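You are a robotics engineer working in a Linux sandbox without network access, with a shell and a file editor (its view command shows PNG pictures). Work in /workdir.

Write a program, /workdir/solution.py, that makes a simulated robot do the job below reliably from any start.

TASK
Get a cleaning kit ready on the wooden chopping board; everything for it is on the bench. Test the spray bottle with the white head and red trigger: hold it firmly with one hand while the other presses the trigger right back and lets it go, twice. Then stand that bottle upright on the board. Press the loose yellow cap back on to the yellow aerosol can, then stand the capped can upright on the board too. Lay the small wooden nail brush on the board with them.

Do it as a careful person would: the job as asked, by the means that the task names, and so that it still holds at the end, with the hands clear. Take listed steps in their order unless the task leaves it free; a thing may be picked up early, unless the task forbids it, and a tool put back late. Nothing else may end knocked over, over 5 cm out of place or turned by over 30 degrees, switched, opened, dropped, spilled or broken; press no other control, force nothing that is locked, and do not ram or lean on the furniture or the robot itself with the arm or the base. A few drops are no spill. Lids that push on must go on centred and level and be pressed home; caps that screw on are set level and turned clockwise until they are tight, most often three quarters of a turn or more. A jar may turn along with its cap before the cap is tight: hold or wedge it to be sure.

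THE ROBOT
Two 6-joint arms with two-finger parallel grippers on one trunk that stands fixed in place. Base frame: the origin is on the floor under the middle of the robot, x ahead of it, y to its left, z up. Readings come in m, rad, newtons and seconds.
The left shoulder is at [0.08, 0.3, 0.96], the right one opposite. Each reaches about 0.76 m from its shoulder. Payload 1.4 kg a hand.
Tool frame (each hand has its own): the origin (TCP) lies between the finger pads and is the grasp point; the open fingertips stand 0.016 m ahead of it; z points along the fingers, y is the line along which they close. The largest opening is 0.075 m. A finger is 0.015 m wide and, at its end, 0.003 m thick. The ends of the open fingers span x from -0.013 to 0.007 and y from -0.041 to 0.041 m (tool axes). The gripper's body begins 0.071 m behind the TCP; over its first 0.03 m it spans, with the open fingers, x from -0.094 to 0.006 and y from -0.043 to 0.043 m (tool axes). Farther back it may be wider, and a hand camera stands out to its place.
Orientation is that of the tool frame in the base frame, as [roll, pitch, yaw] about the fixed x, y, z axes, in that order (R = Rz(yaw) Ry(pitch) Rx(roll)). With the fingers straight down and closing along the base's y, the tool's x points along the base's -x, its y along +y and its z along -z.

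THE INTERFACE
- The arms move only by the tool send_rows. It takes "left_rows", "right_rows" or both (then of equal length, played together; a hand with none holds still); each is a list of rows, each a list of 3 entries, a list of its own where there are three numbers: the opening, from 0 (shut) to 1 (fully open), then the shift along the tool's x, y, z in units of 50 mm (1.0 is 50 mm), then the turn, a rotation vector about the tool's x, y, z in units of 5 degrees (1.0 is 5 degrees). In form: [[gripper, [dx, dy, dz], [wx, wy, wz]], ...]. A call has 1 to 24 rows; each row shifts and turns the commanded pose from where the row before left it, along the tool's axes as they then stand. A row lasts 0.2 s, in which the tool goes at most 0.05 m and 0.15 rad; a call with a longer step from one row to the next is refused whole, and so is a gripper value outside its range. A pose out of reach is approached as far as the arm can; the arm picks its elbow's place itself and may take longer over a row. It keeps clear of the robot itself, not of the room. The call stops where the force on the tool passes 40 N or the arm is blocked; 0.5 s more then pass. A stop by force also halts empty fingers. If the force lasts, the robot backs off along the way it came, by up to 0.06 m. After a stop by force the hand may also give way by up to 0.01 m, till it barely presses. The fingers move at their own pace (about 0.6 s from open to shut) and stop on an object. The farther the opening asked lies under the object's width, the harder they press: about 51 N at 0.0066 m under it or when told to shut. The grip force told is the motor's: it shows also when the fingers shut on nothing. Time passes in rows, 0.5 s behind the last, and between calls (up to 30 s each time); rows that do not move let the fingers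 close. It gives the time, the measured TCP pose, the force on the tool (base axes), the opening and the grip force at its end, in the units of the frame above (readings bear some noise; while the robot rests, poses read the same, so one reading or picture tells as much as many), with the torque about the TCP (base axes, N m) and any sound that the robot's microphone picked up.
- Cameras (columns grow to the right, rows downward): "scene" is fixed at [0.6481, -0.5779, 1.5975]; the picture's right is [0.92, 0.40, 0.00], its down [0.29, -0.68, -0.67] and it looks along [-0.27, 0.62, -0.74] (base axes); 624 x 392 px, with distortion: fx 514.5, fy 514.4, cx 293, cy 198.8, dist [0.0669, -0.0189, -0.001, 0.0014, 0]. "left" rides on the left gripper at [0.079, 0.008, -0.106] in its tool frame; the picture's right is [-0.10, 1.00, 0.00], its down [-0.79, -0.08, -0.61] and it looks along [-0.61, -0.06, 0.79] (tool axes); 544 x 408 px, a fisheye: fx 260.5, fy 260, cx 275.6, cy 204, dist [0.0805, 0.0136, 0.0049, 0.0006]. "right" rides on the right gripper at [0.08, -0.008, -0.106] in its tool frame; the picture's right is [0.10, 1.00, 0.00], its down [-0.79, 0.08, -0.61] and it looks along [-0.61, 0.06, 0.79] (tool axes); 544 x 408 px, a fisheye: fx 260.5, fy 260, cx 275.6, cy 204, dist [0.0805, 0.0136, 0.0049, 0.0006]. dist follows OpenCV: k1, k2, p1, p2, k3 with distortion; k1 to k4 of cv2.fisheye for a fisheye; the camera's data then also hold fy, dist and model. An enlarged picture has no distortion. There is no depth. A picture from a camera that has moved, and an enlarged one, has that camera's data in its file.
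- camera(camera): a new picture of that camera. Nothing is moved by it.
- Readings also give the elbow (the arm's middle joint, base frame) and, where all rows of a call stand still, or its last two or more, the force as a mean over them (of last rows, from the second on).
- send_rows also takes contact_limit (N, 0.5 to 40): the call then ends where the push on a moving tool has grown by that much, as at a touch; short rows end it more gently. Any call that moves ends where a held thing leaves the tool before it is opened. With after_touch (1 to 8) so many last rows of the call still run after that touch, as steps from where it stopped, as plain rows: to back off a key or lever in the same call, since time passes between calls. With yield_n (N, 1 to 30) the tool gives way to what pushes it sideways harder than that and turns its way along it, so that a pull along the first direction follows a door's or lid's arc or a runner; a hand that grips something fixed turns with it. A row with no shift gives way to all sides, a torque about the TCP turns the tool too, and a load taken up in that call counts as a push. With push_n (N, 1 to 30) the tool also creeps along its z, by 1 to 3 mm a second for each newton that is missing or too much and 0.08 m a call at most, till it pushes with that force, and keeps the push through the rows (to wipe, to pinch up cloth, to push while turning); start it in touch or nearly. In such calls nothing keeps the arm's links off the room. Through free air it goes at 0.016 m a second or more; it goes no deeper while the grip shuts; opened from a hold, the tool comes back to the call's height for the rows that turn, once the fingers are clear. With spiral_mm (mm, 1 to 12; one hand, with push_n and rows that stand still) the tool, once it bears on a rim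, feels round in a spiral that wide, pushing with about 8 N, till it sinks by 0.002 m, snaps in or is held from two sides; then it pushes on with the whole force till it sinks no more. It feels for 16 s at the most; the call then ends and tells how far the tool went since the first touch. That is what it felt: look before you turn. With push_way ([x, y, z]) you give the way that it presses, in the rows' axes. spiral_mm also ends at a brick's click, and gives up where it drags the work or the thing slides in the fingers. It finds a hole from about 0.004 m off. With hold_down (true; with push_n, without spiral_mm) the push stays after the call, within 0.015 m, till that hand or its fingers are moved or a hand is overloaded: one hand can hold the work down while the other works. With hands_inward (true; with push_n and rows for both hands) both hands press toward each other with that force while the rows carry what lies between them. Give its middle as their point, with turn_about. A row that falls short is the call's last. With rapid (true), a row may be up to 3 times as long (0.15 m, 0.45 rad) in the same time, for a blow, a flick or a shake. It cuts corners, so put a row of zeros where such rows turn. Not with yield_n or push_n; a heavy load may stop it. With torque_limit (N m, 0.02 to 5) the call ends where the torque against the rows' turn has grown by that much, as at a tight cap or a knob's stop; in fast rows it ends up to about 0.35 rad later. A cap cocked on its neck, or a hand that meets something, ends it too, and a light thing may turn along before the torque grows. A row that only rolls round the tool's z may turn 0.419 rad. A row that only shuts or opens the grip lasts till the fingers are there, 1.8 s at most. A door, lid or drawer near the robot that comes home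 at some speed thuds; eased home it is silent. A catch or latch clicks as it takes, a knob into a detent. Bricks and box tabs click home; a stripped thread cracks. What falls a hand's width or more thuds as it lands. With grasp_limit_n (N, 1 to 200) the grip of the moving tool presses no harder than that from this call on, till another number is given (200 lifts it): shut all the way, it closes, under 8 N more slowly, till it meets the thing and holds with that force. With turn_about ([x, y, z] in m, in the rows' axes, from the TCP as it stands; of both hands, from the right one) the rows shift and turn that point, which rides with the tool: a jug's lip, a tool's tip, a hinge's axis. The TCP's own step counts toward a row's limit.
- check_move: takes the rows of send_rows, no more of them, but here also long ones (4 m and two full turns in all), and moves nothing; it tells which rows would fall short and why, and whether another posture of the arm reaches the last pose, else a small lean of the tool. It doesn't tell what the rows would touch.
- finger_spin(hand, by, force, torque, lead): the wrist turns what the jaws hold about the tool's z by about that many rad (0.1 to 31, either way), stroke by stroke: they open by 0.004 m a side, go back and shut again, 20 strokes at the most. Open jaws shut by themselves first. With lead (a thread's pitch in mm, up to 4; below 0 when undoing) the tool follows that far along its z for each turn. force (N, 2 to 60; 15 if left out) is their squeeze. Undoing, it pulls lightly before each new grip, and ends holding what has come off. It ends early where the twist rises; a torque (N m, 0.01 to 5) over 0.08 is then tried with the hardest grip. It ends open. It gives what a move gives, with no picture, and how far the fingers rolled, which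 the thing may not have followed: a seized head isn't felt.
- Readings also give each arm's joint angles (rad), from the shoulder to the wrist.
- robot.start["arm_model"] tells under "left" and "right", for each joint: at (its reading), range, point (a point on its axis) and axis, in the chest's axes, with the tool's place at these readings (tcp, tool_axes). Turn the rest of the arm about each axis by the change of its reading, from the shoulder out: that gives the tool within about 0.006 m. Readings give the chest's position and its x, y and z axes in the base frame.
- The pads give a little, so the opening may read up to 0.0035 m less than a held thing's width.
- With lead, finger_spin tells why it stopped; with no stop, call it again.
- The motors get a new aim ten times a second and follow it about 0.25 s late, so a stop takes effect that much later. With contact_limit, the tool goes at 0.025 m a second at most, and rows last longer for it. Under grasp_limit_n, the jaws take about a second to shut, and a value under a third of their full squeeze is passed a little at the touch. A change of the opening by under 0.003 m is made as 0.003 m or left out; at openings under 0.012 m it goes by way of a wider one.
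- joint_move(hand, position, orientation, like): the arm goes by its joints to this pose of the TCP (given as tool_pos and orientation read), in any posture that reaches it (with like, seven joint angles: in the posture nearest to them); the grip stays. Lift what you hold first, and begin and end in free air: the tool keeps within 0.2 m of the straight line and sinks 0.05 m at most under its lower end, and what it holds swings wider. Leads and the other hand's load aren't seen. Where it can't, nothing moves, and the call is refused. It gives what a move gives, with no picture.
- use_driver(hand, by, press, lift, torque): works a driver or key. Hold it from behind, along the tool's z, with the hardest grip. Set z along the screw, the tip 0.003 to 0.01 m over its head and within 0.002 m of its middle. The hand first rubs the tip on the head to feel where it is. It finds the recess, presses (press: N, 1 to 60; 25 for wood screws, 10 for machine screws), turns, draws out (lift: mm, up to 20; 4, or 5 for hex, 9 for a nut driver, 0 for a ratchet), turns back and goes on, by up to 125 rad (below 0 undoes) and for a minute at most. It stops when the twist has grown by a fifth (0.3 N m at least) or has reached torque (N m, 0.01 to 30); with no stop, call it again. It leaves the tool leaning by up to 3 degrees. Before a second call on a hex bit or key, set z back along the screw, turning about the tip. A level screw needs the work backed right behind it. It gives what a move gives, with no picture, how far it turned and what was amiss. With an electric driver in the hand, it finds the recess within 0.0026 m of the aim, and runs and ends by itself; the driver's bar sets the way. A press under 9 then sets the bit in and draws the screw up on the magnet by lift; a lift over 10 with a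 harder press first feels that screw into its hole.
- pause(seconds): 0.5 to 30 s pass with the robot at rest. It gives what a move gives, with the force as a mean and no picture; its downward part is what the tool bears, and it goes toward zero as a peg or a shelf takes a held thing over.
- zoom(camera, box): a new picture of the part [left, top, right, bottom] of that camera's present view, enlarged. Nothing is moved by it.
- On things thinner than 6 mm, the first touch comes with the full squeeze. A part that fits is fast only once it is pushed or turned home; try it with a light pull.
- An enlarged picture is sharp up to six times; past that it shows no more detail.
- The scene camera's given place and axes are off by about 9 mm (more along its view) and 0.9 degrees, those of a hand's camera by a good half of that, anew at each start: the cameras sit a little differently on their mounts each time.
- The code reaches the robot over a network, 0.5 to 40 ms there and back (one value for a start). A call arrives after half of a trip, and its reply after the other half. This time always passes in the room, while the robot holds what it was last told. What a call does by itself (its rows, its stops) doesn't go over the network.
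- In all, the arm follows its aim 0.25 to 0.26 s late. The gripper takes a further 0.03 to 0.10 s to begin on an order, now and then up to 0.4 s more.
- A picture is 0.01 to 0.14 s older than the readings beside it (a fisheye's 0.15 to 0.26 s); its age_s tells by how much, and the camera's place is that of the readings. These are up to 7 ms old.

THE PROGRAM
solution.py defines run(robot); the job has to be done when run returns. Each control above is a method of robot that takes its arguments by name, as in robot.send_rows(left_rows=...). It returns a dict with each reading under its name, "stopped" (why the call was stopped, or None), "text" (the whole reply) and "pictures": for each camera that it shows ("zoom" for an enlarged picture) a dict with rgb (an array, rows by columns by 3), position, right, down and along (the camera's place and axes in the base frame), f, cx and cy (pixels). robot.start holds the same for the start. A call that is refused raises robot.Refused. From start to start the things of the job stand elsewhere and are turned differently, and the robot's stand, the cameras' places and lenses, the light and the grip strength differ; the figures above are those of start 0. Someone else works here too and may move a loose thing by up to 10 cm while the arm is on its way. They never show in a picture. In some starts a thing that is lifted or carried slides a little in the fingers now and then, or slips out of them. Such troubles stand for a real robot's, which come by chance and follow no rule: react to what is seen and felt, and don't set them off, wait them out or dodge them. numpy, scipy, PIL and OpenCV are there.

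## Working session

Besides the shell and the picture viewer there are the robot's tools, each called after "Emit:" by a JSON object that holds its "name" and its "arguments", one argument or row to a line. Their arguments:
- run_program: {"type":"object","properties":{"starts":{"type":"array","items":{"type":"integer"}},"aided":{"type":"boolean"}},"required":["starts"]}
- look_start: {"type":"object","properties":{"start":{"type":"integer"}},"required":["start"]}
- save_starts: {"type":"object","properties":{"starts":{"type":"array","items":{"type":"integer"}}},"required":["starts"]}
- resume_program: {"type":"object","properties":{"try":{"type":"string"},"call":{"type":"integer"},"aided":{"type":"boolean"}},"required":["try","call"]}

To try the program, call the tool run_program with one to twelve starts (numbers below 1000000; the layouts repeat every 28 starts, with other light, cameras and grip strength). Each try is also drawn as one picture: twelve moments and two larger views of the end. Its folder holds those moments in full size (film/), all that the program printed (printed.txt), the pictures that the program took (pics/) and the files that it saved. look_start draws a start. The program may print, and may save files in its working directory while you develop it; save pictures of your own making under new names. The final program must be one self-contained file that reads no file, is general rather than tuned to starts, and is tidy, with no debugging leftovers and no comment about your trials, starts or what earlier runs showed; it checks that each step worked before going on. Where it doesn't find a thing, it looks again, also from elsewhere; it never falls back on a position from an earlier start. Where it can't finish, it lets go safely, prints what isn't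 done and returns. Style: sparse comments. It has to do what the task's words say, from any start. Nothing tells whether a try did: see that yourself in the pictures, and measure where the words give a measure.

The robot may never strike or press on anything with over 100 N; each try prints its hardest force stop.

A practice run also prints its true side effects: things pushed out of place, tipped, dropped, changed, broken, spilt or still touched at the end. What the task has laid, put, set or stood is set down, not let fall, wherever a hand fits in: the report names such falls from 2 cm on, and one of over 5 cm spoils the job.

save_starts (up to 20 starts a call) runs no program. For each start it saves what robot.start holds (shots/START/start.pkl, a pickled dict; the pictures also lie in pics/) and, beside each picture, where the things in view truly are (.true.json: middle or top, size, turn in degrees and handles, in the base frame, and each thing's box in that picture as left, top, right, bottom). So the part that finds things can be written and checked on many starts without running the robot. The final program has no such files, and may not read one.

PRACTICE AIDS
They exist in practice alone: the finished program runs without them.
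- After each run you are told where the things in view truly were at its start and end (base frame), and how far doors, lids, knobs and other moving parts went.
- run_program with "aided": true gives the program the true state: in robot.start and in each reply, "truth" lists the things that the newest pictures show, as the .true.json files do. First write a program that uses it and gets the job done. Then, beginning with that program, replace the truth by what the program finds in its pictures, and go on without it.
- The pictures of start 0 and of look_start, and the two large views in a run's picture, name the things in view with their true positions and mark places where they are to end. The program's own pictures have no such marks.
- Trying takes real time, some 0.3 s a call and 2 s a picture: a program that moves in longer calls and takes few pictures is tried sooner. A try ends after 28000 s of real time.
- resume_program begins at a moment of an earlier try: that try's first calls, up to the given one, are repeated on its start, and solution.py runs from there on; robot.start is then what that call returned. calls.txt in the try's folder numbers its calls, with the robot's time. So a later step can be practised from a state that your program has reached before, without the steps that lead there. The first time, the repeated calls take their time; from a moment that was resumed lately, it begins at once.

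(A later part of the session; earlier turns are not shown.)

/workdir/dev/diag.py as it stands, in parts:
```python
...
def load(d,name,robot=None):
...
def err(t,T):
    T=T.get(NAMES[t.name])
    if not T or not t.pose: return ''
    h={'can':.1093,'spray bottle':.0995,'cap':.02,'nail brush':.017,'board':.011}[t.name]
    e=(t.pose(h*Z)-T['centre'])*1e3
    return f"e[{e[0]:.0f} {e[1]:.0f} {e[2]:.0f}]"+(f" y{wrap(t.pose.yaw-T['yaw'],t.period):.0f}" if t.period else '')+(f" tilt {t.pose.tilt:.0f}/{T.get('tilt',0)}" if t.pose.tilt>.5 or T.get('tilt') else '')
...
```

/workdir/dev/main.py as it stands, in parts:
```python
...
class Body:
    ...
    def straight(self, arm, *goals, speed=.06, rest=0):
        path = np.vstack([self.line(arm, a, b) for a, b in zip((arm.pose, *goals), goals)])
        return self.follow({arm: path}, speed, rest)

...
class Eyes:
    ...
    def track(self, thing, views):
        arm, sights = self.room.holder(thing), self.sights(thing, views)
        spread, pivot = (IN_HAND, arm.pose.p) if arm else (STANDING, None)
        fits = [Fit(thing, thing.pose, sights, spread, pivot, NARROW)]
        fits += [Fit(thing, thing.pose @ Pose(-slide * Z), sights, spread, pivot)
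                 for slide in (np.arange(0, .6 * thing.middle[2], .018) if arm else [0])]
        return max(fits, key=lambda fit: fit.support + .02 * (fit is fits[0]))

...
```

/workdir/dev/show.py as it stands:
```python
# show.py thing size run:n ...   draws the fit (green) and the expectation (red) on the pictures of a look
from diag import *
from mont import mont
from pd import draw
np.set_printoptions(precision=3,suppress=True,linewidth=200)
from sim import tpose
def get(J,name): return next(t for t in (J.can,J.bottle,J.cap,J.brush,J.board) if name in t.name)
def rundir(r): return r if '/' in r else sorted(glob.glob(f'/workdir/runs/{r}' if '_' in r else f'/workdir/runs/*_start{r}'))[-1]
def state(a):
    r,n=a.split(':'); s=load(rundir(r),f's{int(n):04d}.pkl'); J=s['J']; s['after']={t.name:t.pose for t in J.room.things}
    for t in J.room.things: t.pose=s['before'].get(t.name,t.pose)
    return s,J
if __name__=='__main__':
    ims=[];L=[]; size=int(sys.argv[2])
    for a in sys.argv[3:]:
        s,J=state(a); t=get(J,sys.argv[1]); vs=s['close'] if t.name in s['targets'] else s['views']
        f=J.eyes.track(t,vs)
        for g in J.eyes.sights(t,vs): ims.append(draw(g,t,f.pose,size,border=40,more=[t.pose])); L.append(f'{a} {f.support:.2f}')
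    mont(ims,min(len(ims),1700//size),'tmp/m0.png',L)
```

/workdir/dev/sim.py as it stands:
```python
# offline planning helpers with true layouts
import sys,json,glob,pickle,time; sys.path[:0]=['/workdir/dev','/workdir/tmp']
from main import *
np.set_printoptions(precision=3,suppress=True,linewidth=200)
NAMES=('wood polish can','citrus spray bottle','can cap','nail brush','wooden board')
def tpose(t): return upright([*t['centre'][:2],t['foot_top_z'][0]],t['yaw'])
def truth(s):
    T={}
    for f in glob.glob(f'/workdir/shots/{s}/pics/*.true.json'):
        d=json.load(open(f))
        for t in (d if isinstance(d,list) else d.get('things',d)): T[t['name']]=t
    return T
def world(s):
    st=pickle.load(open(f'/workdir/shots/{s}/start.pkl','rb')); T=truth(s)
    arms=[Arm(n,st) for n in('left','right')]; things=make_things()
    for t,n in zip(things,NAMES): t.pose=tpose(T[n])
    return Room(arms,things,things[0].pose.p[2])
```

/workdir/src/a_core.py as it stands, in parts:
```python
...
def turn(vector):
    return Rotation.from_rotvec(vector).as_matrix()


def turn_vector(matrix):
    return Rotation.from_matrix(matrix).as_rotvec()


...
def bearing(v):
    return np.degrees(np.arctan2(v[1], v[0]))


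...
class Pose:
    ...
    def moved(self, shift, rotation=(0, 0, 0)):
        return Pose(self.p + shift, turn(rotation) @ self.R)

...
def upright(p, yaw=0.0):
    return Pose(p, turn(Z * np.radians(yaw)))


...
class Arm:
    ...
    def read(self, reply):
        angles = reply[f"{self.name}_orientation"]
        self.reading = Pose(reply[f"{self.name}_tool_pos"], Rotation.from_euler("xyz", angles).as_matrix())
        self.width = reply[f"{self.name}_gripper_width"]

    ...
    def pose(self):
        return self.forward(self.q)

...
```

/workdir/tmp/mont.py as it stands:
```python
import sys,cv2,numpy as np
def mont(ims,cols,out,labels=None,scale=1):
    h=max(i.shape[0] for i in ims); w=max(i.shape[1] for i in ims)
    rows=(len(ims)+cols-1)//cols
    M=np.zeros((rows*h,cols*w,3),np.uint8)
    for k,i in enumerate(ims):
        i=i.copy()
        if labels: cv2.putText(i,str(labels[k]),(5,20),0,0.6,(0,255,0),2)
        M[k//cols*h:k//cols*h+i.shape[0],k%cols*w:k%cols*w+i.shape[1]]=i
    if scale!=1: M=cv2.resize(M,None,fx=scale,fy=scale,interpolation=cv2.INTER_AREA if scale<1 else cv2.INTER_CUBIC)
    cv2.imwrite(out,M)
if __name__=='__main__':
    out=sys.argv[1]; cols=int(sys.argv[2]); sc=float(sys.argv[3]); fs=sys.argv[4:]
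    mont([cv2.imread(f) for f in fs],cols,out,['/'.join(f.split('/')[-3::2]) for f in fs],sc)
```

```bash
cd /workdir && cat > tmp/capchk.py <<'E'
from show import *
import re
for r in [56,57,58,59,60,62,63,64,65,66,67,68,69]:
    d=rundir(f'01[78]_start{r}')
    for l in open(d+'/out.txt'):
        if 'CAP*' in l:
            n=int(l.split()[0]); s,J=state(f'{d}:{n}'); t=J.cap
            for p,q in zip(t.parts,CAP): assert p is q
            f=J.eyes.track(t,s['close']); b=t.pose; t.pose=f.pose
            print(r,n,s['where'][1],f's{f.support:.2f}',err(t,s['T']),'| was',l[l.index('CAP*'):].split('(')[0], '| exp tilt %.0f'%b.tilt)
E
time dev/py tmp/capchk.py
```

```text
56 144 take s0.90 e[-0 2 -3] tilt 1/0 | was CAP* s0.86 n90 d1.6 m1 e[-0 2 -3] tilt 1/0   | exp tilt 0
56 150 go s0.89 e[3 2 -3] tilt 1/0 | was CAP* s0.85 n107 d1.6 m2 e[2 2 -3] tilt 1/0   | exp tilt 1
56 155 seat_cap s0.92 e[4 3 -3] tilt 0/2 | was CAP* s0.88 n120 d1.7 m1 e[4 3 -3] tilt 0/2   | exp tilt 0
56 161 seat_cap s0.89 e[4 3 -3] tilt 0/2 | was CAP* s0.85 n83 d1.8 m1 e[4 3 -3] tilt 0/2   | exp tilt 0
57 143 take s0.90 e[-0 1 -1] tilt 4/1 | was CAP* s0.85 n88 d1.6 m2 e[-1 1 -1] tilt 4/1   | exp tilt 1
57 149 go s0.83 e[1 1 -2] tilt 3/1 | was CAP* s0.80 n103 d1.6 m2 e[1 1 -2] tilt 3/1   | exp tilt 3
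57 154 seat_cap s0.91 e[2 1 -2] tilt 1/3 | was CAP* s0.88 n118 d1.6 m1 e[1 1 -2] tilt 1/3   | exp tilt 1
57 160 seat_cap s0.90 e[2 1 -3] tilt 1/3 | was CAP* s0.84 n84 d1.7 m0 e[2 1 -3] tilt 1/3   | exp tilt 0
58 146 take s0.88 e[-1 1 1] tilt 1/0 | was CAP* s0.65 n97 d1.6 m4 e[1 2 -3] tilt 7/0   | exp tilt 0
58 152 go s0.68 e[1 2 -3] tilt 5/1 | was CAP* s0.70 n105 d1.6 m2 e[2 2 -3] tilt 6/1   | exp tilt 5
58 157 go s0.76 e[3 2 -4] tilt 4/3 | was CAP* s0.74 n98 d1.6 m1 e[3 2 -4] tilt 4/3   | exp tilt 4
58 162 seat_cap s0.78 e[4 3 -3] tilt 1/6 | was CAP* s0.82 n120 d1.7 m0 e[4 3 -4] tilt 0/6   | exp tilt 2
58 167 seat_cap s0.76 e[4 2 -3] tilt 0/6 | was CAP* s0.71 n84 d1.8 m1 e[5 2 -3] tilt 2/6   | exp tilt 0
59 150 take s0.89 e[-1 3 -1] tilt 2/0 | was CAP* s0.85 n91 d1.6 m1 e[-1 3 -2] tilt 2/0   | exp tilt 0
59 156 go s0.90 e[-0 2 -2] tilt 2/1 | was CAP* s0.86 n106 d1.6 m1 e[-0 2 -2] tilt 2/1   | exp tilt 2
59 161 seat_cap s0.92 e[1 2 -2] tilt 1/2 | was CAP* s0.89 n120 d1.7 m1 e[1 2 -2] tilt 1/2   | exp tilt 1
59 168 seat_cap s0.89 e[1 3 -2] tilt 0/2 | was CAP* s0.84 n84 d1.8 m2 e[1 3 -3] tilt 1/2   | exp tilt 0
60 142 take s0.88 e[1 3 -1] tilt 1/1 | was CAP* s0.83 n93 d1.6 m1 e[1 3 -1] tilt 1/1   | exp tilt 1
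60 148 go s0.81 e[2 1 -2] tilt 1/0 | was CAP* s0.79 n106 d1.6 m2 e[2 1 -1] tilt 1/0   | exp tilt 0
60 153 seat_cap s0.90 e[4 2 -2] tilt 1/0 | was CAP* s0.86 n118 d1.7 m1 e[3 2 -2] tilt 1/0   | exp tilt 1
60 158 seat_cap s0.87 e[4 2 -2] tilt 1/0 | was CAP* s0.81 n82 d1.9 m1 e[4 2 -2] tilt 1/0   | exp tilt 0
62 143 take s0.84 e[-1 1 -1] tilt 1/1 | was CAP* s0.75 n92 d1.7 m4 e[0 1 -4] tilt 6/1   | exp tilt 0
62 149 go s0.74 e[2 1 -4] tilt 3/2 | was CAP* s0.76 n107 d1.7 m3 e[2 1 -5] tilt 5/2   | exp tilt 4
62 154 seat_cap s0.91 e[2 2 -2] tilt 3/6 | was CAP* s0.76 n122 d1.8 m3 e[2 2 -2] tilt 3/6   | exp tilt 1
62 162 seat_cap s0.90 e[2 3 -2] tilt 2/3 | was CAP* s0.79 n87 d1.9 m2 e[2 3 -2] tilt 2/3   | exp tilt 0
63 162 take s0.88 e[-0 2 -1] | was CAP* s0.82 n68 d2.0 m1 e[-0 1 -1]   | exp tilt 0
63 168 go s0.87 e[0 2 -1] tilt 1/0 | was CAP* s0.80 n82 d1.9 m2 e[0 2 -1] tilt 1/0   | exp tilt 0
63 173 go s0.89 e[1 2 -1] tilt 1/0 | was CAP* s0.84 n78 d1.9 m1 e[1 2 -1] tilt 1/0   | exp tilt 1
63 177 seat_cap s0.88 e[1 2 -2] tilt 1/0 | was CAP* s0.83 n77 d2.0 m1 e[1 2 -2] tilt 1/0   | exp tilt 1
63 184 seat_cap s0.83 e[2 2 -1] tilt 0/1 | was CAP* s0.78 n64 d2.0 m1 e[2 2 -1] tilt 0/1   | exp tilt 0
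64 155 take s0.88 e[-1 3 -3] tilt 1/0 | was CAP* s0.82 n70 d2.1 m1 e[-1 3 -3] tilt 1/0   | exp tilt 0
64 161 go s0.83 e[2 2 -3] tilt 2/0 | was CAP* s0.80 n84 d2.1 m2 e[2 2 -3] tilt 2/0   | exp tilt 1
64 165 seat_cap s0.89 e[3 3 -4] tilt 1/1 | was CAP* s0.84 n78 d2.2 m2 e[3 3 -5] tilt 1/1   | exp tilt 1
64 172 seat_cap s0.87 e[3 3 -3] tilt 0/2 | was CAP* s0.81 n65 d2.2 m1 e[3 3 -3] tilt 0/2   | exp tilt 0
65 138 take s0.80 e[-2 1 1] tilt 1/1 | was CAP* s0.83 n96 d1.5 m3 e[-0 1 -2] tilt 5/1   | exp tilt 1
65 144 go s0.83 e[1 2 -3] tilt 4/0 | was CAP* s0.83 n102 d1.5 m1 e[1 2 -3] tilt 4/0   | exp tilt 4
65 149 go s0.85 e[3 2 -3] tilt 3/1 | was CAP* s0.80 n99 d1.6 m1 e[3 2 -4] tilt 3/1   | exp tilt 3
65 154 seat_cap s0.88 e[3 3 -2] tilt 1/4 | was CAP* s0.86 n120 d1.6 m1 e[4 3 -3] tilt 1/4   | exp tilt 0
65 160 seat_cap s0.84 e[3 4 -2] tilt 1/4 | was CAP* s0.81 n81 d1.7 m2 e[3 4 -2] tilt 1/4   | exp tilt 0
66 145 take s0.86 e[-2 2 -0] tilt 1/0 | was CAP* s0.75 n94 d1.7 m5 e[1 2 -4] tilt 6/0   | exp tilt 0
66 151 go s0.65 e[1 2 -4] tilt 4/1 | was CAP* s0.67 n106 d1.7 m1 e[2 2 -4] tilt 7/1   | exp tilt 4
66 156 go s0.66 e[2 2 -3] tilt 2/3 | was CAP* s0.61 n122 d1.8 m0 e[3 1 -5] tilt 5/3   | exp tilt 5
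66 161 seat_cap s0.65 e[2 2 -4] tilt 2/6 | was CAP* s0.71 n106 d1.8 m0 e[3 2 -5] tilt 1/6   | exp tilt 2
66 169 seat_cap s0.66 e[4 2 -4] tilt 1/7 | was CAP* s0.63 n69 d2.0 m2 e[5 2 -4] tilt 2/7   | exp tilt 0
67 144 take s0.79 e[-3 2 -1] tilt 1/0 | was CAP* s0.81 n98 d1.6 m3 e[-2 2 -4] tilt 5/0   | exp tilt 0
67 150 go s0.82 e[1 2 -4] tilt 3/1 | was CAP* s0.79 n106 d1.6 m1 e[1 2 -4] tilt 4/1   | exp tilt 4
67 155 go s0.83 e[2 2 -4] tilt 2/2 | was CAP* s0.78 n101 d1.7 m1 e[2 2 -4] tilt 3/2   | exp tilt 3
67 160 seat_cap s0.85 e[3 2 -3] tilt 1/5 | was CAP* s0.85 n123 d1.7 m0 e[3 2 -4] tilt 1/5   | exp tilt 1
67 166 seat_cap s0.85 e[3 3 -4] tilt 1/5 | was CAP* s0.83 n86 d1.9 m1 e[3 3 -4] tilt 1/5   | exp tilt 0
68 143 take s0.86 e[-2 2 1] tilt 1/1 | was CAP* s0.75 n78 d1.6 m5 e[0 2 -3] tilt 7/1   | exp tilt 1
68 149 go s0.74 e[0 1 -3] tilt 5/1 | was CAP* s0.70 n83 d1.6 m2 e[0 1 -4] tilt 6/1   | exp tilt 5
68 154 go s0.66 e[2 2 -3] tilt 2/4 | was CAP* s0.69 n106 d1.6 m0 e[2 2 -3] tilt 4/4   | exp tilt 4
68 159 seat_cap s0.70 e[2 2 -2] tilt 3/6 | was CAP* s0.83 n119 d1.7 m0 e[2 2 -4] tilt 1/6   | exp tilt 1
68 166 seat_cap s0.64 e[2 3 -3] tilt 1/6 | was CAP* s0.72 n83 d1.8 m1 e[3 3 -4] tilt 2/6   | exp tilt 0
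69 162 take s0.84 e[-0 2 -2] tilt 1/0 | was CAP* s0.84 n83 d2.5 m1 e[-0 2 -2] tilt 1/0   | exp tilt 0
69 168 go s0.78 e[2 2 -1] tilt 1/0 | was CAP* s0.76 n76 d2.2 m1 e[2 2 -1] tilt 1/0   | exp tilt 1
69 173 seat_cap s0.87 e[4 1 -2] tilt 1/1 | was CAP* s0.83 n81 d2.1 m1 e[4 1 -2] tilt 1/1   | exp tilt 1
69 178 seat_cap s0.87 e[4 2 -2] tilt 0/1 | was CAP* s0.81 n65 d2.1 m0 e[4 2 -2] tilt 0/1   | exp tilt 0
real	0m3.914s
user	0m3.777s
sys	0m0.229s
```

```bash
cd /workdir && dev/py dev/show.py cap 420 58:146 58:152 58:162 58:167
```

```text
(no output)
```

View /workdir/tmp/m0.png

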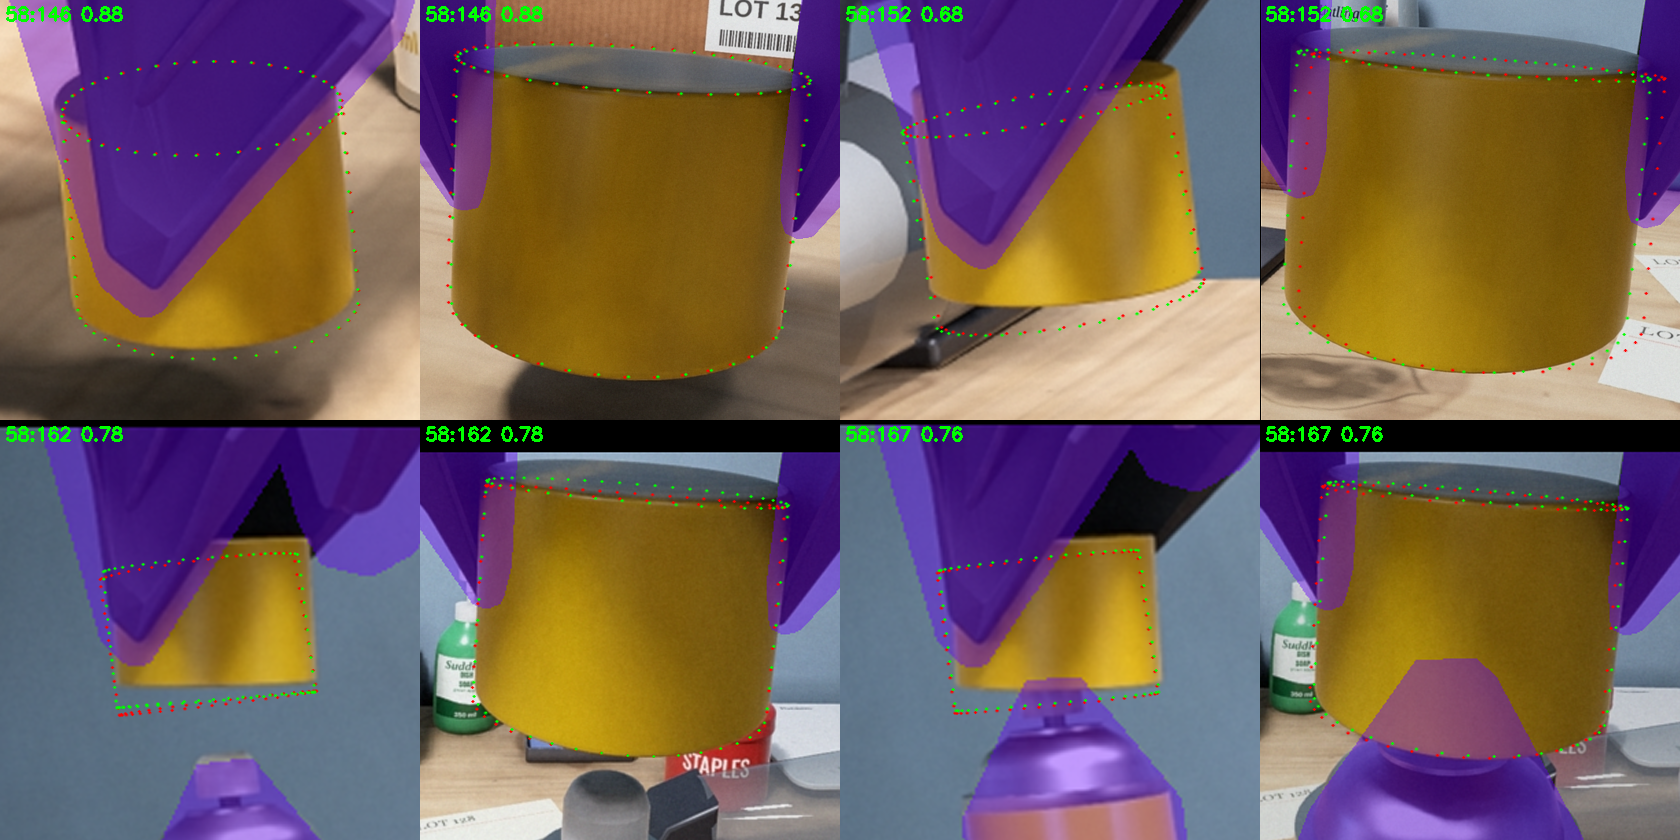

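```bash
cd /workdir && cat > tmp/t1.py <<'E'
from show import *
s,J=state('018_start58:167'); print(s['T']['can cap']); print(s['T']['wood polish can'])
s,J=state('018_start60:167'); print(s['T']['can cap']); print(s['T']['wood polish can'])
E
dev/py tmp/t1.py; cat dev/sim.py | head -40; cat solution.py; cat dev/evaltrack2.py
```

```text
{'name': 'can cap', 'centre': [0.426, -0.433, 1.109], 'size': [0.057, 0.056, 0.04], 'yaw': -124.0, 'tilt': 6, 'foot_top_z': [1.085, 1.132]}
{'name': 'wood polish can', 'centre': [0.431, -0.432, 0.967], 'size': [0.056, 0.056, 0.219], 'yaw': 116.0, 'tilt': 0, 'foot_top_z': [0.858, 1.077]}
{'name': 'can cap', 'centre': [0.485, -0.362, 1.081], 'size': [0.057, 0.056, 0.04], 'yaw': -108.0, 'tilt': 0, 'foot_top_z': [1.061, 1.101]}
{'name': 'wood polish can', 'centre': [0.485, -0.362, 0.966], 'size': [0.056, 0.056, 0.219], 'yaw': -143.0, 'tilt': 0, 'foot_top_z': [0.856, 1.075]}
# offline planning helpers with true layouts
import sys,json,glob,pickle,time; sys.path[:0]=['/workdir/dev','/workdir/tmp']
from main import *
np.set_printoptions(precision=3,suppress=True,linewidth=200)
NAMES=('wood polish can','citrus spray bottle','can cap','nail brush','wooden board')
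def tpose(t): return upright([*t['centre'][:2],t['foot_top_z'][0]],t['yaw'])
def truth(s):
    T={}
    for f in glob.glob(f'/workdir/shots/{s}/pics/*.true.json'):
        d=json.load(open(f))
        for t in (d if isinstance(d,list) else d.get('things',d)): T[t['name']]=t
    return T
def world(s):
    st=pickle.load(open(f'/workdir/shots/{s}/start.pkl','rb')); T=truth(s)
    arms=[Arm(n,st) for n in('left','right')]; things=make_things()
    for t,n in zip(things,NAMES): t.pose=tpose(T[n])
    return Room(arms,things,things[0].pose.p[2])
import sys; sys.path.insert(0,'/workdir/dev')
from diag import *
@harness.wrap
def run(r):
    r.n=153; J=load('/workdir/runs/018_start60','s0153.pkl',r)['J']; b=J.body; a=J.right; home=a.pose; rng=np.random.default_rng(1)
    def res(goal): return round(float(np.linalg.norm((a.pose@a.grasp).p-(goal@a.grasp).p)*1e3),1)
    for mode in ('old','fine','dither','dither2'):
        rng=np.random.default_rng(1); print(mode)
        for i in range(10):
            goal=home.moved(rng.uniform(-.003,.003,3)); wanted=a.posture(goal); out=[res(goal)]; bias=np.zeros(6)
            for k in range(8 if mode[0]!='d' else 3):
                error=wanted-a.q
                if mode=='old': b.settle(a,goal,.0001,1)
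                elif mode=='fine':
                    big=np.abs(error)>np.array([.001,.001,.001,.002,.002,.004])
                    take=np.sign(error)*np.maximum(.6*FRICTION-np.sign(error)*a.lead,0)
                    b.send({a:steps_to(a.command,a.aim_for(a.aimed+(error+take)*big))})
                else:
                    if k: bias+=error
                    rep=2 if mode=='dither' else 1
                    amp=np.linspace(1.5 if rep==2 else 2.5,.3,22//rep)*(-1)**np.arange(22//rep)
                    b.send({a:[a.aim_for(wanted+bias+x*FRICTION) for x in [*np.repeat(amp,rep),0]]})
                out.append(res(goal))
                if i<2 and mode=='fine': print('     ',((wanted-a.q)*1e3).round(1),(a.lead*1e3).round(1))
            print('  ',out,(bias*1e3).round(1) if bias.any() else '')
import pickle,numpy as np
np.set_printoptions(precision=2,suppress=True,linewidth=200)
o=pickle.load(open('/workdir/tmp/t0.pkl','rb'))+pickle.load(open('/workdir/tmp/t1.pkl','rb'))
for name in ('can','spray bottle','cap','nail brush','board'):
  for tg in (1,0):
    A=np.array([x[4:] for x in o if x[2]==name and x[3]==tg]); R=A[A[:,0]>(0 if tg else 50)]; W=A[(A[:,4]>50)&(A[:,7]>.015)]
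    print(name,tg,len(R),'err',np.percentile(R[:,3]*1e3,[50,95,100]))
    for lab,w in (('overall',[1,0]),('mean',[.5,.5]),('weakest',[0,1])): print('    ',lab,'right',np.percentile(R[:,1:3]@w,[0,2,10,50]),'stale',np.percentile(W[:,5:7]@w,[50,90,98,100]))
print([(x[0],x[1],x[2],x[4],round(float(x[5]+x[6])/2,2)) for x in o if (x[4]>50 or x[3]) and x[5]+x[6]<.7])
```

```bash
cd /workdir && cat > solution.py <<'E'
import sys; sys.path.insert(0,'/workdir/dev')
from diag import *
@harness.wrap
def run(r):
    r.n=153; J=load('/workdir/runs/018_start60','s0153.pkl',r)['J']; b=J.body; a=J.right; home=a.pose
    F=upright([0,0,0],bearing(home.p-a.base.p)).R
    def miss(goal): return (a.pose@a.grasp).p-(goal@a.grasp).p
    for name,top,gain,speed in (('A',[0,0,.012],1,.02),('B',[0,0,.012],.6,.02),('C',[0,.003,.015],.8,.02),('D',[0,0,.025],.8,.02),('E',[0,0,.025],.8,.05),('F',[0,.003,.015],.8,.01)):
        rng=np.random.default_rng(1); print(name,top,gain,speed)
        for i in range(6):
            goal=home.moved(rng.uniform(-.004,.004,3)); bias=np.zeros(3); out=[]
            for k in range(5):
                b.straight(a,goal.moved(bias+F@top),goal.moved(bias),speed=speed)
                m=miss(goal); bias-=gain*m; out.append(str((m@F*1e3).round(1)))
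            print('  ',*out,'bias',(bias@F*1e3).round(1))
E
dev/py -c pass
```

```text
(no output)
```

Emit:
{"name": "resume_program", "arguments": {
  "try": "018_start60",
  "call": 153,
  "aided": true
}}

```text
start 60: the program ran to its end; ended at 645 s after 180 calls; force stops 0; side effects: polish can/cap is still touched; picture: runs/020_start60/film.png
truly, at the start (base frame, m): citrus spray bottle middle [0.579, -0.135, 0.956], turned 0.0 degrees; citrus spray trigger middle [0.563, -0.135, 1.054], turned to -0.0 degrees (shut 0.0, open 19.0); board top [0.551, 0.115, 0.878], turned -90.0 degrees; wood polish can middle [0.478, -0.104, 0.966], turned -109.0 degrees; nail brush middle [0.534, 0.395, 0.873], turned 6.0 degrees; can cap middle [0.493, -0.215, 0.876], turned -90.0 degrees; wooden board middle [0.551, 0.115, 0.867], turned -90.0 degrees; bench left drawer middle [0.612, 0.341, 0.731], slid to 0.0 (shut 0.0, open 0.32); wood polish button middle [0.478, -0.104, 1.084], slid to -0.0 (shut 0.0, open 0.003); wooden spoon middle [0.566, -0.535, 0.864], turned -90.0 degrees; spray head middle [0.591, -0.135, 0.986], turned 0.0 degrees; bench middle drawer middle [0.616, -0.109, 0.731], slid to 0.0 (shut 0.0, open 0.32); lot card middle [0.76, -0.368, 0.856], turned -101.0 degrees; bench right drawer middle [0.62, -0.559, 0.731], slid to 0.0 (shut 0.0, open 0.32); dinner plate middle [0.79, 0.217, 0.869], turned -90.0 degrees
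truly, at the end (base frame, m): citrus spray bottle middle [0.575, 0.091, 0.978], turned 33.0 degrees; citrus spray trigger middle [0.561, 0.082, 1.076], turned to -0.0 degrees (shut 0.0, open 19.0); board top [0.551, 0.115, 0.878], turned -90.0 degrees; wood polish can middle [0.486, -0.36, 0.966], turned -143.0 degrees; nail brush middle [0.534, 0.395, 0.873], turned 6.0 degrees; can cap middle [0.488, -0.364, 1.126], turned -110.0 degrees; wood polish button middle [0.486, -0.36, 1.084], slid to -0.0 (shut 0.0, open 0.003); spray head middle [0.584, 0.097, 1.008], turned 33.0 degrees; wooden spoon middle [0.566, -0.535, 0.864], turned -90.0 degrees; wooden board middle [0.551, 0.115, 0.867], turned -90.0 degrees; lot card middle [0.76, -0.368, 0.856], turned -101.0 degrees
truly, parts that move: citrus spray trigger turns from 0 (shut) to 19 (open) degrees: -0 at the start, -0 to -0 on the way, -0 at the end; bench left drawer slides from 0 (shut) to 320 (open) mm: 0 at the start, 0 to 0 on the way, 0 at the end; wood polish button slides from 0 (shut) to 3 (open) mm: -0 at the start, -0 to -0 on the way, -0 at the end; bench middle drawer slides from 0 (shut) to 320 (open) mm: 0 at the start, 0 to 0 on the way, 0 at the end; bench right drawer slides from 0 (shut) to 320 (open) mm: 0 at the start, 0 to 0 on the way, 0 at the end
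3] bias [ -2.8 -11.3   0.7]
   [ 2.  10.2  0.1] [ 1.1  3.2 -1.2] [-0.4  0.3  1.3] [-0.   1.2 -0.9] [ 0.5 -0.1  0.2] bias [ -2.5 -11.8   0.4]
real 914
```

```bash
cd /workdir && cat runs/020_start60/out.txt
```

```text
A [0, 0, 0.012] 1 0.02
   [ 0.2 -0.9  0.2] [-1.4  0.  -1.1] [ 1.3  2.4 -0.9] [-0.4 -2.3  0.4] [-0.2  0.1  0.1] bias [0.5 0.7 1.4]
   [-0.2  0.2 -0.8] [ 0.9  0.3 -0.8] [-0.8 -0.2  0.7] [0.5 1.1 0.2] [-0.7 -0.7 -0.4] bias [ 0.4 -0.7  1.3]
   [ 0.1  0.4 -1. ] [-1.3 -0.7  0.3] [ 1.8  0.3 -1.3] [-0.1 -0.6  0.9] [-0.7  0.9  0.1] bias [ 0.2 -0.3  1.1]
   [ 0.2  2.  -1. ] [ 0.5 -2.8  0.2] [-1.1  0.9 -1. ] [ 1.4 -0.4  0.9] [-0.5  1.2  0.3] bias [-0.6 -0.7  0.6]
   [ 0.4  0.2 -1.8] [-0.3 -1.6  0.8] [ 0.8  1.6 -0.2] [-0.1 -0.1  0.3] [0.5 0.9 0.3] bias [-1.2 -0.9  0.5]
   [ 0.5  0.5 -0.5] [-0.1 -1.2 -1.1] [0.6 1.4 0.2] [0.1 0.3 0.3] [-0.7 -1.7 -0. ] bias [-0.3  0.7  1.1]
B [0, 0, 0.012] 0.6 0.02
   [ 0.2  0.4 -0.6] [-0.2 -0.2 -0.7] [ 0.5  0.  -0.3] [-0.2  0.2  0.2] [ 0.3 -0.3 -0.4] bias [-0.4 -0.1  1.1]
   [ 0.9  1.4 -1.4] [-0.3  0.5 -0.7] [ 0.1 -1.2  0.4] [ 0.5  0.9 -0.3] [-0.5  1.  -0.9] bias [-0.5 -1.5  1.7]
   [ 0.8  0.4 -1.6] [ 0.3  0.3 -0.7] [-0.  -0.8 -0.5] [-0.2  0.1 -0.3] [1.6 0.9 0.4] bias [-1.5 -0.5  1.6]
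   [ 0.9  1.9 -0.8] [ 0.1  0.9 -0.5] [ 1.3  0.3 -0. ] [-0.4  0.8  0.5] [ 0.4 -0.1 -0.7] bias [-1.4 -2.3  1. ]
   [ 1.   2.6 -1.8] [ 0.2  1.  -1.2] [0.  0.7 0.2] [0.8 0.6 0.5] [0.6 0.5 0.1] bias [-1.5 -3.3  1.3]
   [2.1 3.2 0.5] [-0.1  1.2 -1.2] [ 0.3  1.  -0.5] [-1.   0.8 -0.6] [ 0.3 -0.  -0.4] bias [-1.  -3.7  1.4]
C [0, 0.003, 0.015] 0.8 0.02
   [ 1.4  4.3 -1.3] [ 0.3 -0.  -0.1] [-0.2 -0.1  0.6] [-0.1  0.3 -0.5] [0.4 0.1 1.2] bias [-1.4 -3.7  0.1]
   [ 1.8  4.4 -0.6] [-0.4  0.5 -1.3] [-1.1  0.2  0.5] [-0.1  0.1  0.2] [0.7 0.4 0.5] bias [-0.7 -4.5  0.5]
   [ 1.8  4.9 -0.3] [-0.6  0.1 -0.5] [-0.  -0.   0.1] [-0.5  0.2 -0.7] [ 0.4 -0.5 -0.5] bias [-0.9 -3.8  1.5]
   [ 0.7  4.2 -1.1] [-0.7  0.7 -0.9] [ 1.1 -0.6 -0.1] [ 0.  -0.7  0.5] [-0.   1.1  0.1] bias [-0.9 -3.7  1.2]
   [ 1.7  4.1 -1.9] [-0.1  1.   0.4] [-0.9 -0.4 -0.7] [ 0.9  0.7 -0.7] [ 0.2 -0.1  1. ] bias [-1.4 -4.3  1.5]
   [ 2.1  4.8 -0.5] [-0.2  0.3 -0.5] [ 0.4  0.7 -0. ] [-0.2 -0.1 -0.8] [ 0.1 -0.   0.2] bias [-1.7 -4.6  1.3]
D [0, 0, 0.025] 0.8 0.02
   [ 1.3  5.1 -0.9] [-0.2  1.2 -0.6] [ 1.2  0.3 -0.1] [-0.6  0.1  0.4] [ 0.1 -0.1 -0.1] bias [-1.4 -5.3  1.1]
   [ 1.2  5.  -1.3] [ 0.4  1.9 -0.4] [0.1 0.7 0.5] [ 0.2 -0.6 -0.5] [-0.3  0.6  0.2] bias [-1.3 -6.2  1.3]
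   [ 1.6  5.5 -0.9] [ 0.   1.6 -0.6] [0.1 0.5 0.1] [0.7 0.2 0.7] [-0.7  0.1  0.1] bias [-1.4 -6.4  0.5]
   [ 2.4  8.6 -0.9] [ 0.  -0.2  0.3] [-0.6 -0.8 -0.9] [0.6 0.4 0.8] [ 0.6  0.4 -0.5] bias [-2.4 -6.8  1. ]
   [ 1.6  5.9 -0.9] [1.7 2.1 0.5] [-0.  -0.3  0.3] [ 0.3  0.3 -0.7] [-1.3  0.8 -0.8] bias [-1.8 -7.1  1.3]
   [ 2.4  6.6 -1.1] [ 0.7  1.6 -0.7] [-0.3  0.9  1.3] [ 0.   0.3 -0.7] [-0.4  0.3  0.4] bias [-2.1 -7.8  0.6]
E [0, 0, 0.025] 0.8 0.05
   [2.4 8.3 0.4] [ 0.5  1.3 -1.1] [ 1.1  0.6 -0.9] [-0.2  0.4  0.8] [-0.7 -0.1  0. ] bias [-2.5 -8.4  0.5]
   [ 2.5  7.3 -0.8] [0.1 1.7 0.1] [0.7 1.2 0.2] [-0.4 -0.5 -0.6] [-0.   0.3  0.3] bias [-2.3 -8.   0.6]
   [ 2.1  7.5 -1. ] [2.6 2.9 0.9] [-1.9  0.3  0.7] [-0.4  0.4 -0.8] [ 0.8 -0.7  0.7] bias [-2.5 -8.3 -0.3]
   [ 2.9  8.2 -0.9] [0.5 1.3 0.9] [ 0.9  1.6 -0.7] [ 0.1 -0.4  1.4] [-0.9 -0.6 -0. ] bias [-2.8 -8.  -0.6]
   [2.7 9.4 0. ] [ 0.2  1.4 -0.9] [ 1.  -0.4  0.4] [-0.2 -0.5 -0.1] [-0.1  0.1 -0.2] bias [-2.8 -8.   0.6]
   [ 3.3  8.6 -0.1] [ 1.1  1.6 -0.4] [-0.1  0.2  0.2] [-0.5 -0.3  0.7] [-0.6  0.3 -1.8] bias [-2.6 -8.3  1.1]
F [0, 0.003, 0.015] 0.8 0.01
   [ 2.8  9.2 -0.3] [ 1.   2.1 -0.9] [0.2 0.3 0.8] [-0.3  0.3 -0.8] [ 0.7 -0.1  0.4] bias [-3.5 -9.4  0.6]
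   [ 3.6 10.2 -1. ] [0.9 1.6 0. ] [-0.5  0.8 -0.2] [ 1.   0.4 -0.5] [-1.4 -0.1  0.1] bias [ -2.8 -10.4   1.3]
   [ 3.1 10.3 -0.1] [ 0.9  2.5 -0.3] [-0.5  0.3  0.2] [ 0.2  0.4 -0.7] [0.4 0.2 0. ] bias [ -3.3 -10.9   0.7]
   [ 2.1 11.  -0.3] [1.9 2.  0.2] [-0.5  0.4  0.4] [-0.9  0.7  0.2] [ 0.1 -0.3 -0.3] bias [ -2.1 -11.1  -0.1]
   [ 2.8 10.9  0.2] [ 1.2  2.7 -1.4] [-1.1  0.5  0.5] [0.9 0.3 0. ] [-0.4 -0.3 -0.3] bias [ -2.8 -11.3   0.7]
   [ 2.  10.2  0.1] [ 1.1  3.2 -1.2] [-0.4  0.3  1.3] [-0.   1.2 -0.9] [ 0.5 -0.1  0.2] bias [ -2.5 -11.8   0.4]
real 914
```

```bash
cd /workdir && cat > tmp/t2.py <<'E'
from show import *
J=load('/workdir/runs/018_start60','s0153.pkl')['J']; a=J.right
log=pickle.load(open('runs/020_start60/log.pkl','rb'))
cmd=a.command
for n,name,k,r in log:
    for g,d,w in k['right_rows']:
        cmd=cmd@Pose(np.array(d)*.05,turn(np.radians(5)*np.array(w)))
    a.read(r); a.command=cmd
    if n%10==4: print(n,len(k['right_rows']),(a.lead*1e3).round(1),((cmd.p-a.reading.p)*1e3).round(1),(turn_vector(cmd.R@a.reading.R.T)*1e3).round(1),r['right_contact_force'],r['t'])
print(np.array([[*d,*w] for g,d,w in log[100][2]['right_rows']]).round(4))
print(log[100][3]['text'])
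E
dev/py tmp/t2.py
```

```text
154 7 [  6.2 -25.7  37.4 -28.8  -6.9   8.6] [-1.   2.1  2.4] [ -1.8 -21.3  -4.7] [1.2, -1.4, 2.2] 158.3
164 8 [  2.7 -19.2  22.6 -18.4  -3.8   1.3] [-1.   0.8  3.7] [ -4.6 -18.7  -0.9] [6.6, -2.1, 5.8] 179.4
174 7 [ -3.3 -11.2   6.   -4.8   2.3  -1.7] [-1.4 -0.9  4.2] [ -1.7 -14.   -0.5] [-3.1, 0.9, -2.9] 200.8
184 8 [  1.4 -20.7  26.4 -20.8  -1.3   3.1] [-1.1  0.7  3.1] [ -1.4 -19.3  -1.7] [4.2, -1.9, 3.3] 222.1
194 8 [ -4.2 -24.1  27.7 -20.8   1.6  -2.5] [-2.1 -1.4  4.3] [ -3.9 -20.9  -1.3] [4.5, -1.9, 4.6] 243.6
204 7 [ -4.  -19.4  18.6 -13.2   2.    1.6] [-2.1 -1.   4.3] [  0.  -18.3  -3.7] [5.7, -1.3, 4.6] 264.6
214 9 [-16.7 -23.2  25.7 -16.7  12.8 -11. ] [-3.2 -5.2  3.8] [ -1.3 -18.2   0.2] [3.2, 0.1, 0.7] 286.3
224 9 [-18.1 -34.4  48.2 -31.9  13.  -10.6] [-3.8 -5.7  2.9] [ -1.7 -22.2  -1.4] [4.7, -0.6, 4.5] 310.2
234 9 [-16.2 -27.   29.5 -19.7  12.1  -8.9] [-3.6 -5.   4.5] [ -0.8 -21.3  -1.4] [6.6, 0.2, 7.4] 334.8
244 14 [-12.1 -23.9  28.6 -19.    6.8  -5.1] [-2.9 -4.   3.4] [ -1.2 -18.3  -3.7] [5.1, -0.9, 4.9] 360.0
254 14 [-18.4 -29.5  38.  -25.4  14.   -8.9] [-3.5 -5.7  3.6] [  0.5 -21.3  -2.1] [5.7, -1.1, 4.9] 394.7
264 14 [-22.2 -29.7  37.6 -25.2  18.   -9.9] [-3.7 -6.6  3.5] [  2.7 -21.8  -2.4] [6.3, -1.3, 4.4] 429.0
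274 6 [-24.  -31.1  43.3 -24.9  18.1 -11.3] [-4.5 -7.4  2. ] [  2.6 -17.   -3.2] [5.3, -1.2, 6.3] 461.9
284 7 [-25.9 -30.6  38.4 -24.1  19.5 -10. ] [-4.4 -8.   3.7] [  3.7 -21.   -5.1] [3.7, -2.2, 5.3] 481.2
294 6 [-24.7 -34.7  47.5 -28.   19.6 -11.6] [-4.9 -7.4  2.5] [  3.  -19.7  -2.6] [5.4, -0.3, 4.1] 500.0
304 18 [-34.8 -38.3  52.3 -31.8  31.  -20.5] [ -5.5 -10.3   2.8] [  4.5 -22.2   1.6] [4.2, 0.2, 3.9] 521.5
314 17 [-33.7 -45.2  64.9 -40.1  23.9 -24. ] [ -6.  -11.1   2.7] [ -3.4 -23.9   0.2] [5.3, -0.4, 4.8] 563.9
324 16 [-34.2 -44.8  64.7 -41.1  22.4 -27. ] [ -5.9 -11.7   2.5] [ -6.5 -24.3   0.7] [2.3, -0.8, 1.5] 606.0
[[-0.015  0.136  0.081 -0.018  0.247 -0.047]
 [-0.032  0.002 -0.035  0.001 -0.009  0.039]
 [-0.038  0.003 -0.044  0.001 -0.011  0.049]
 [-0.049  0.004 -0.054  0.001 -0.013  0.056]
 [-0.057  0.001 -0.065  0.001 -0.016  0.016]
 [-0.066  0.001 -0.073  0.001 -0.018  0.018]
 [-0.067  0.001 -0.077  0.001 -0.019  0.019]
 [ 0.037 -0.001 -0.012 -0.004 -0.162  0.001]
 [ 0.073 -0.002  0.07  -0.    -0.    -0.   ]
 [ 0.062 -0.002  0.061 -0.    -0.    -0.   ]
 [ 0.054 -0.001  0.051 -0.    -0.    -0.   ]
 [ 0.041 -0.001  0.041 -0.    -0.    -0.   ]
 [ 0.035 -0.001  0.033 -0.    -0.    -0.   ]
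 [ 0.031 -0.001  0.029 -0.    -0.    -0.   ]]
t: 394.7
left_tool_pos: [0.3329, 0.2332, 1.132]
left_orientation: [3.103, 1.087, 1.993]
left_contact_force: [2.5, 0.8, 3.0]
left_ft_torque: [0.04, 0.03, 0.02]
left_gripper_width: 0.0745
left_grip_force: 0.1
left_joint angles: [-0.211, -0.244, 0.0, 1.653, 1.286, 0.541, -1.08]
left_elbow: [0.017, 0.291, 1.216]
right_tool_pos: [0.495, -0.3608, 1.1492]
right_orientation: [3.117, 0.777, 2.951]
right_contact_force: [5.7, -1.1, 4.9]
right_ft_torque: [0.01, 0.06, -0.03]
right_gripper_width: 0.0551
right_grip_force: 13.8
right_joint angles: [-0.138, 0.269, 0.0, 0.967, 1.127, 1.583, 0.037]
right_elbow: [0.1491, -0.312, 1.2139]
right joints allow a turn about the tool's z of: [2.094, -2.094]
chest position: [-0.0, 0.0002, 0.96]
chest axes: [[1.0, 0.0, 0.0], [0.0, 1.0, 0.0], [0.0, 0.0, 1.0]]
```

```bash
cd /workdir && cat > tmp/t3.py <<'E'
from show import *
for r in [56,57,58,59,60,61,62,63,64,65,66,67,68,69]:
    d=rundir(f'01[78]_start{r}'); out=[]; last=None
    for f in sorted(glob.glob(d+'/s0*.pkl')):
        J=load(d,os.path.basename(f))['J']; a=J.right
        give=a.give(a.q)/FRICTION; w=a.load+give@(a.lead/FRICTION)/(give@give)
        n=a.held.name[-3:] if a.held else '-'
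        if n!=last: out.append('|'+n+(f'({a.load:.1f})' if a.held else ''))
        out.append(f'{w:.1f}'); last=n
    print(r,' '.join(out[:70]))
E
dev/py tmp/t3.py
```

```text
56 |- -0.3 0.5 0.4 0.5 |can(3.3) 3.5 4.2 4.6 |- -0.4 0.3 0.4 -0.9 |tle(2.2) 2.2 1.9 2.0 2.0 2.0 2.0 2.3 1.9 |- 0.6 -0.2 -0.1 -0.6 0.4 |cap(0.1) -0.4 -0.1 0.5 0.9 |- -0.2 0.5 0.3 |can(3.3) 4.0 4.0 3.8 3.8 3.6 |- -0.3 0.4 0.4 0.4 0.4 0.3 0.3 0.3 0.3 -0.1
57 |- -0.7 0.7 0.4 0.3 |can(3.3) 3.6 3.9 4.2 4.2 |- -0.5 0.6 0.4 -0.1 |tle(2.2) 2.2 2.7 2.7 2.7 2.7 2.6 2.8 |- -0.0 -0.4 0.0 0.6 |cap(0.1) -0.0 -0.3 1.2 0.2 |- 0.0 0.2 -0.6 |can(3.3) 3.7 3.6 4.0 4.0 3.8 |- -0.4 0.9 0.9 0.9 0.9 -1.1 -1.1 -1.1 -1.1 -0.2
58 |- 0.3 0.3 0.4 0.6 |can(3.3) 3.3 3.6 4.5 4.0 |- -0.4 0.0 0.8 0.4 |tle(2.2) 1.8 1.9 2.3 2.3 2.3 2.3 2.2 2.6 |- 0.5 -0.3 -0.4 0.4 |cap(0.1) -0.2 -0.4 0.1 0.6 0.9 |- -0.5 -0.5 -0.5 0.3 0.3 0.3 0.3 -0.6 0.5 0.6 0.6 -0.6 0.5 0.5 0.5 -0.5 0.9 0.9 0.9 -0.8 -0.3 -0.3 -0.3 -0.7 0.1 0.1 0.1 -0.3 0.6
59 |- -0.6 0.4 0.8 0.2 0.8 0.1 |can(3.3) 3.7 4.3 4.1 |- -0.2 0.4 0.3 -0.3 |tle(2.2) 2.1 2.3 2.3 2.3 2.3 2.1 2.7 |- 0.5 -0.5 -0.4 0.6 |cap(0.1) -0.2 0.0 1.0 0.2 |- -0.5 0.8 0.2 |can(3.3) 4.0 4.0 4.2 3.6 4.0 |- -0.1 -0.2 -0.2 0.4 -0.1 0.5 0.5 0.5 0.5 0.5 -0.9 -0.9 -0.9 -0.9 0.6
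60 |- -0.3 0.5 0.7 0.7 |can(3.3) 4.1 4.0 4.5 |- -0.2 0.6 0.5 -0.5 |tle(2.2) 1.9 1.9 1.9 1.9 1.9 2.4 1.9 2.1 |- 0.4 -0.2 -0.3 0.8 |cap(0.1) 0.2 -0.1 1.3 1.7 |- -0.2 0.7 0.9 0.1 |can(3.3) 3.5 3.5 4.0 3.6 3.8 |- -0.3 0.6 0.6 0.6 0.6 -0.5 -0.5 -0.5 -0.5 -0.3
61 |- -1.1 0.5 0.2 0.2 |can(3.3) 3.9 4.5 4.3 |- -0.7 0.6 0.3 -0.6 |tle(2.2) 1.8 1.1 1.1 1.1 1.2 1.4 1.4 1.4 1.4 1.4 1.4 1.4 1.4
62 |- -0.5 0.6 0.7 0.6 |can(3.3) 3.7 3.7 4.9 4.7 |- -0.3 0.8 0.4 -0.1 |tle(2.2) 2.1 2.0 1.9 1.9 1.9 1.8 3.2 |- 0.4 -0.5 -0.7 0.3 |cap(0.1) -0.2 0.4 0.9 0.9 |- -0.1 0.2 -0.3 |can(3.3) 3.5 3.5 4.2 4.3 4.0 4.4 |- -0.2 0.9 0.9 0.9 0.9 0.9 0.2 0.2 0.2 0.2 0.0
63 |- -0.3 0.4 0.4 0.4 0.4 0.5 0.4 0.3 |can(3.3) 3.3 4.3 4.6 |- -0.3 0.2 0.4 0.1 |tle(2.2) 2.1 1.8 2.1 2.1 2.1 2.1 2.2 2.7 |- 0.6 -0.4 -0.3 0.5 |cap(0.1) -0.6 -1.0 -0.4 0.6 0.3 |- -0.3 0.2 -0.7 |can(3.3) 3.8 3.8 3.7 3.8 3.8 |- -0.5 0.3 0.3 0.3 0.3 0.3 0.1 0.1 0.1 -0.5
64 |- -0.8 0.1 0.5 0.3 0.4 -0.6 |can(3.3) 3.8 3.4 3.8 4.3 |- -0.5 0.1 0.8 -0.8 |tle(2.2) 2.1 1.9 1.9 1.9 1.9 2.3 2.0 |- 0.3 -0.7 -0.1 0.4 |cap(0.1) -0.3 -0.4 0.3 -0.3 |- -0.5 0.8 0.6 |can(3.3) 3.8 3.8 3.9 3.2 3.4 |- -0.3 0.2 0.2 0.2 0.2 -0.7 -0.7 -0.7 -0.5
65 |- -0.7 0.4 0.3 0.3 |can(3.3) 3.7 4.1 4.4 |- -0.4 0.3 0.4 -0.3 |tle(2.2) 1.8 2.0 2.0 2.0 2.0 2.1 2.4 |- 0.1 -0.7 -0.4 1.0 |cap(0.1) -0.2 -0.8 -0.6 0.5 0.8 |- -0.6 -3.4 -4.9 -4.8 |can(3.3) -0.6 -0.6 -0.2 -0.1 1.2 1.2 1.6 1.6 4.4 4.4 3.0
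66 |- -0.6 0.6 0.5 |can(3.3) 3.5 3.4 4.5 4.3 |- -0.6 0.4 -0.1 0.3 |tle(2.2) 2.1 1.8 2.1 2.1 2.1 2.1 2.2 2.4 |- -0.8 -0.6 -0.6 0.2 |cap(0.1) -0.4 -0.5 -0.5 0.3 -0.7 |- -0.3 -0.3 -0.3 0.6 0.6 0.6 0.6 0.6 0.6 0.6 0.6 0.7 0.7 0.7 0.7 0.5 0.5 0.5 0.5 0.4 0.4 0.4 0.4 0.4 0.4 0.4 0.4 0.4 0.4
67 |- -0.3 0.4 0.7 |can(3.3) 3.6 3.5 4.5 4.4 |- -0.5 0.4 0.7 -0.1 |tle(2.2) 2.2 2.0 2.2 2.2 2.2 2.1 2.3 2.6 |- 0.3 -0.4 0.0 0.9 |cap(0.1) -0.5 -0.1 -0.1 0.5 1.2 |- -0.1
68 |- -0.4 0.9 0.7 0.2 |can(3.3) 3.4 3.7 4.6 4.5 |- -0.5 0.5 0.7 -0.0 |tle(2.2) 1.9 1.6 1.9 1.9 1.9 2.1 2.6 |- -0.4 -0.4 -0.1 0.4 |cap(0.1) -0.2 0.0 0.1 1.0 0.3 |- -0.5 -0.5 -0.5 0.8 1.0 1.0 1.0 -0.2 1.7 1.7 1.7 -0.2 1.3 1.3 1.3 -0.2 1.2 1.2 1.2 -0.1 0.7 0.7 0.7 -0.2 1.2 1.2 1.2 -0.0 0.9
69 |- -0.6 0.7 0.3 0.3 |can(3.3) 3.8 4.1 4.4 |- -0.5 0.1 0.2 -0.7 |tle(2.2) 1.3 |- -0.4 -0.3 |tle(2.2) 1.9 1.8 1.8 1.8 1.8 2.8 1.9 2.0 |- 1.0 -0.5 0.6 -0.5 |cap(0.1) 0.5 0.0 0.5 0.5 |- -0.0 0.5 0.7 |can(3.3) 3.6 3.6 3.8 3.9 3.7 |- -0.3 1.0 1.0 1.0 1.0 1.0 -0.2 -0.2 -0.2 0.5
```

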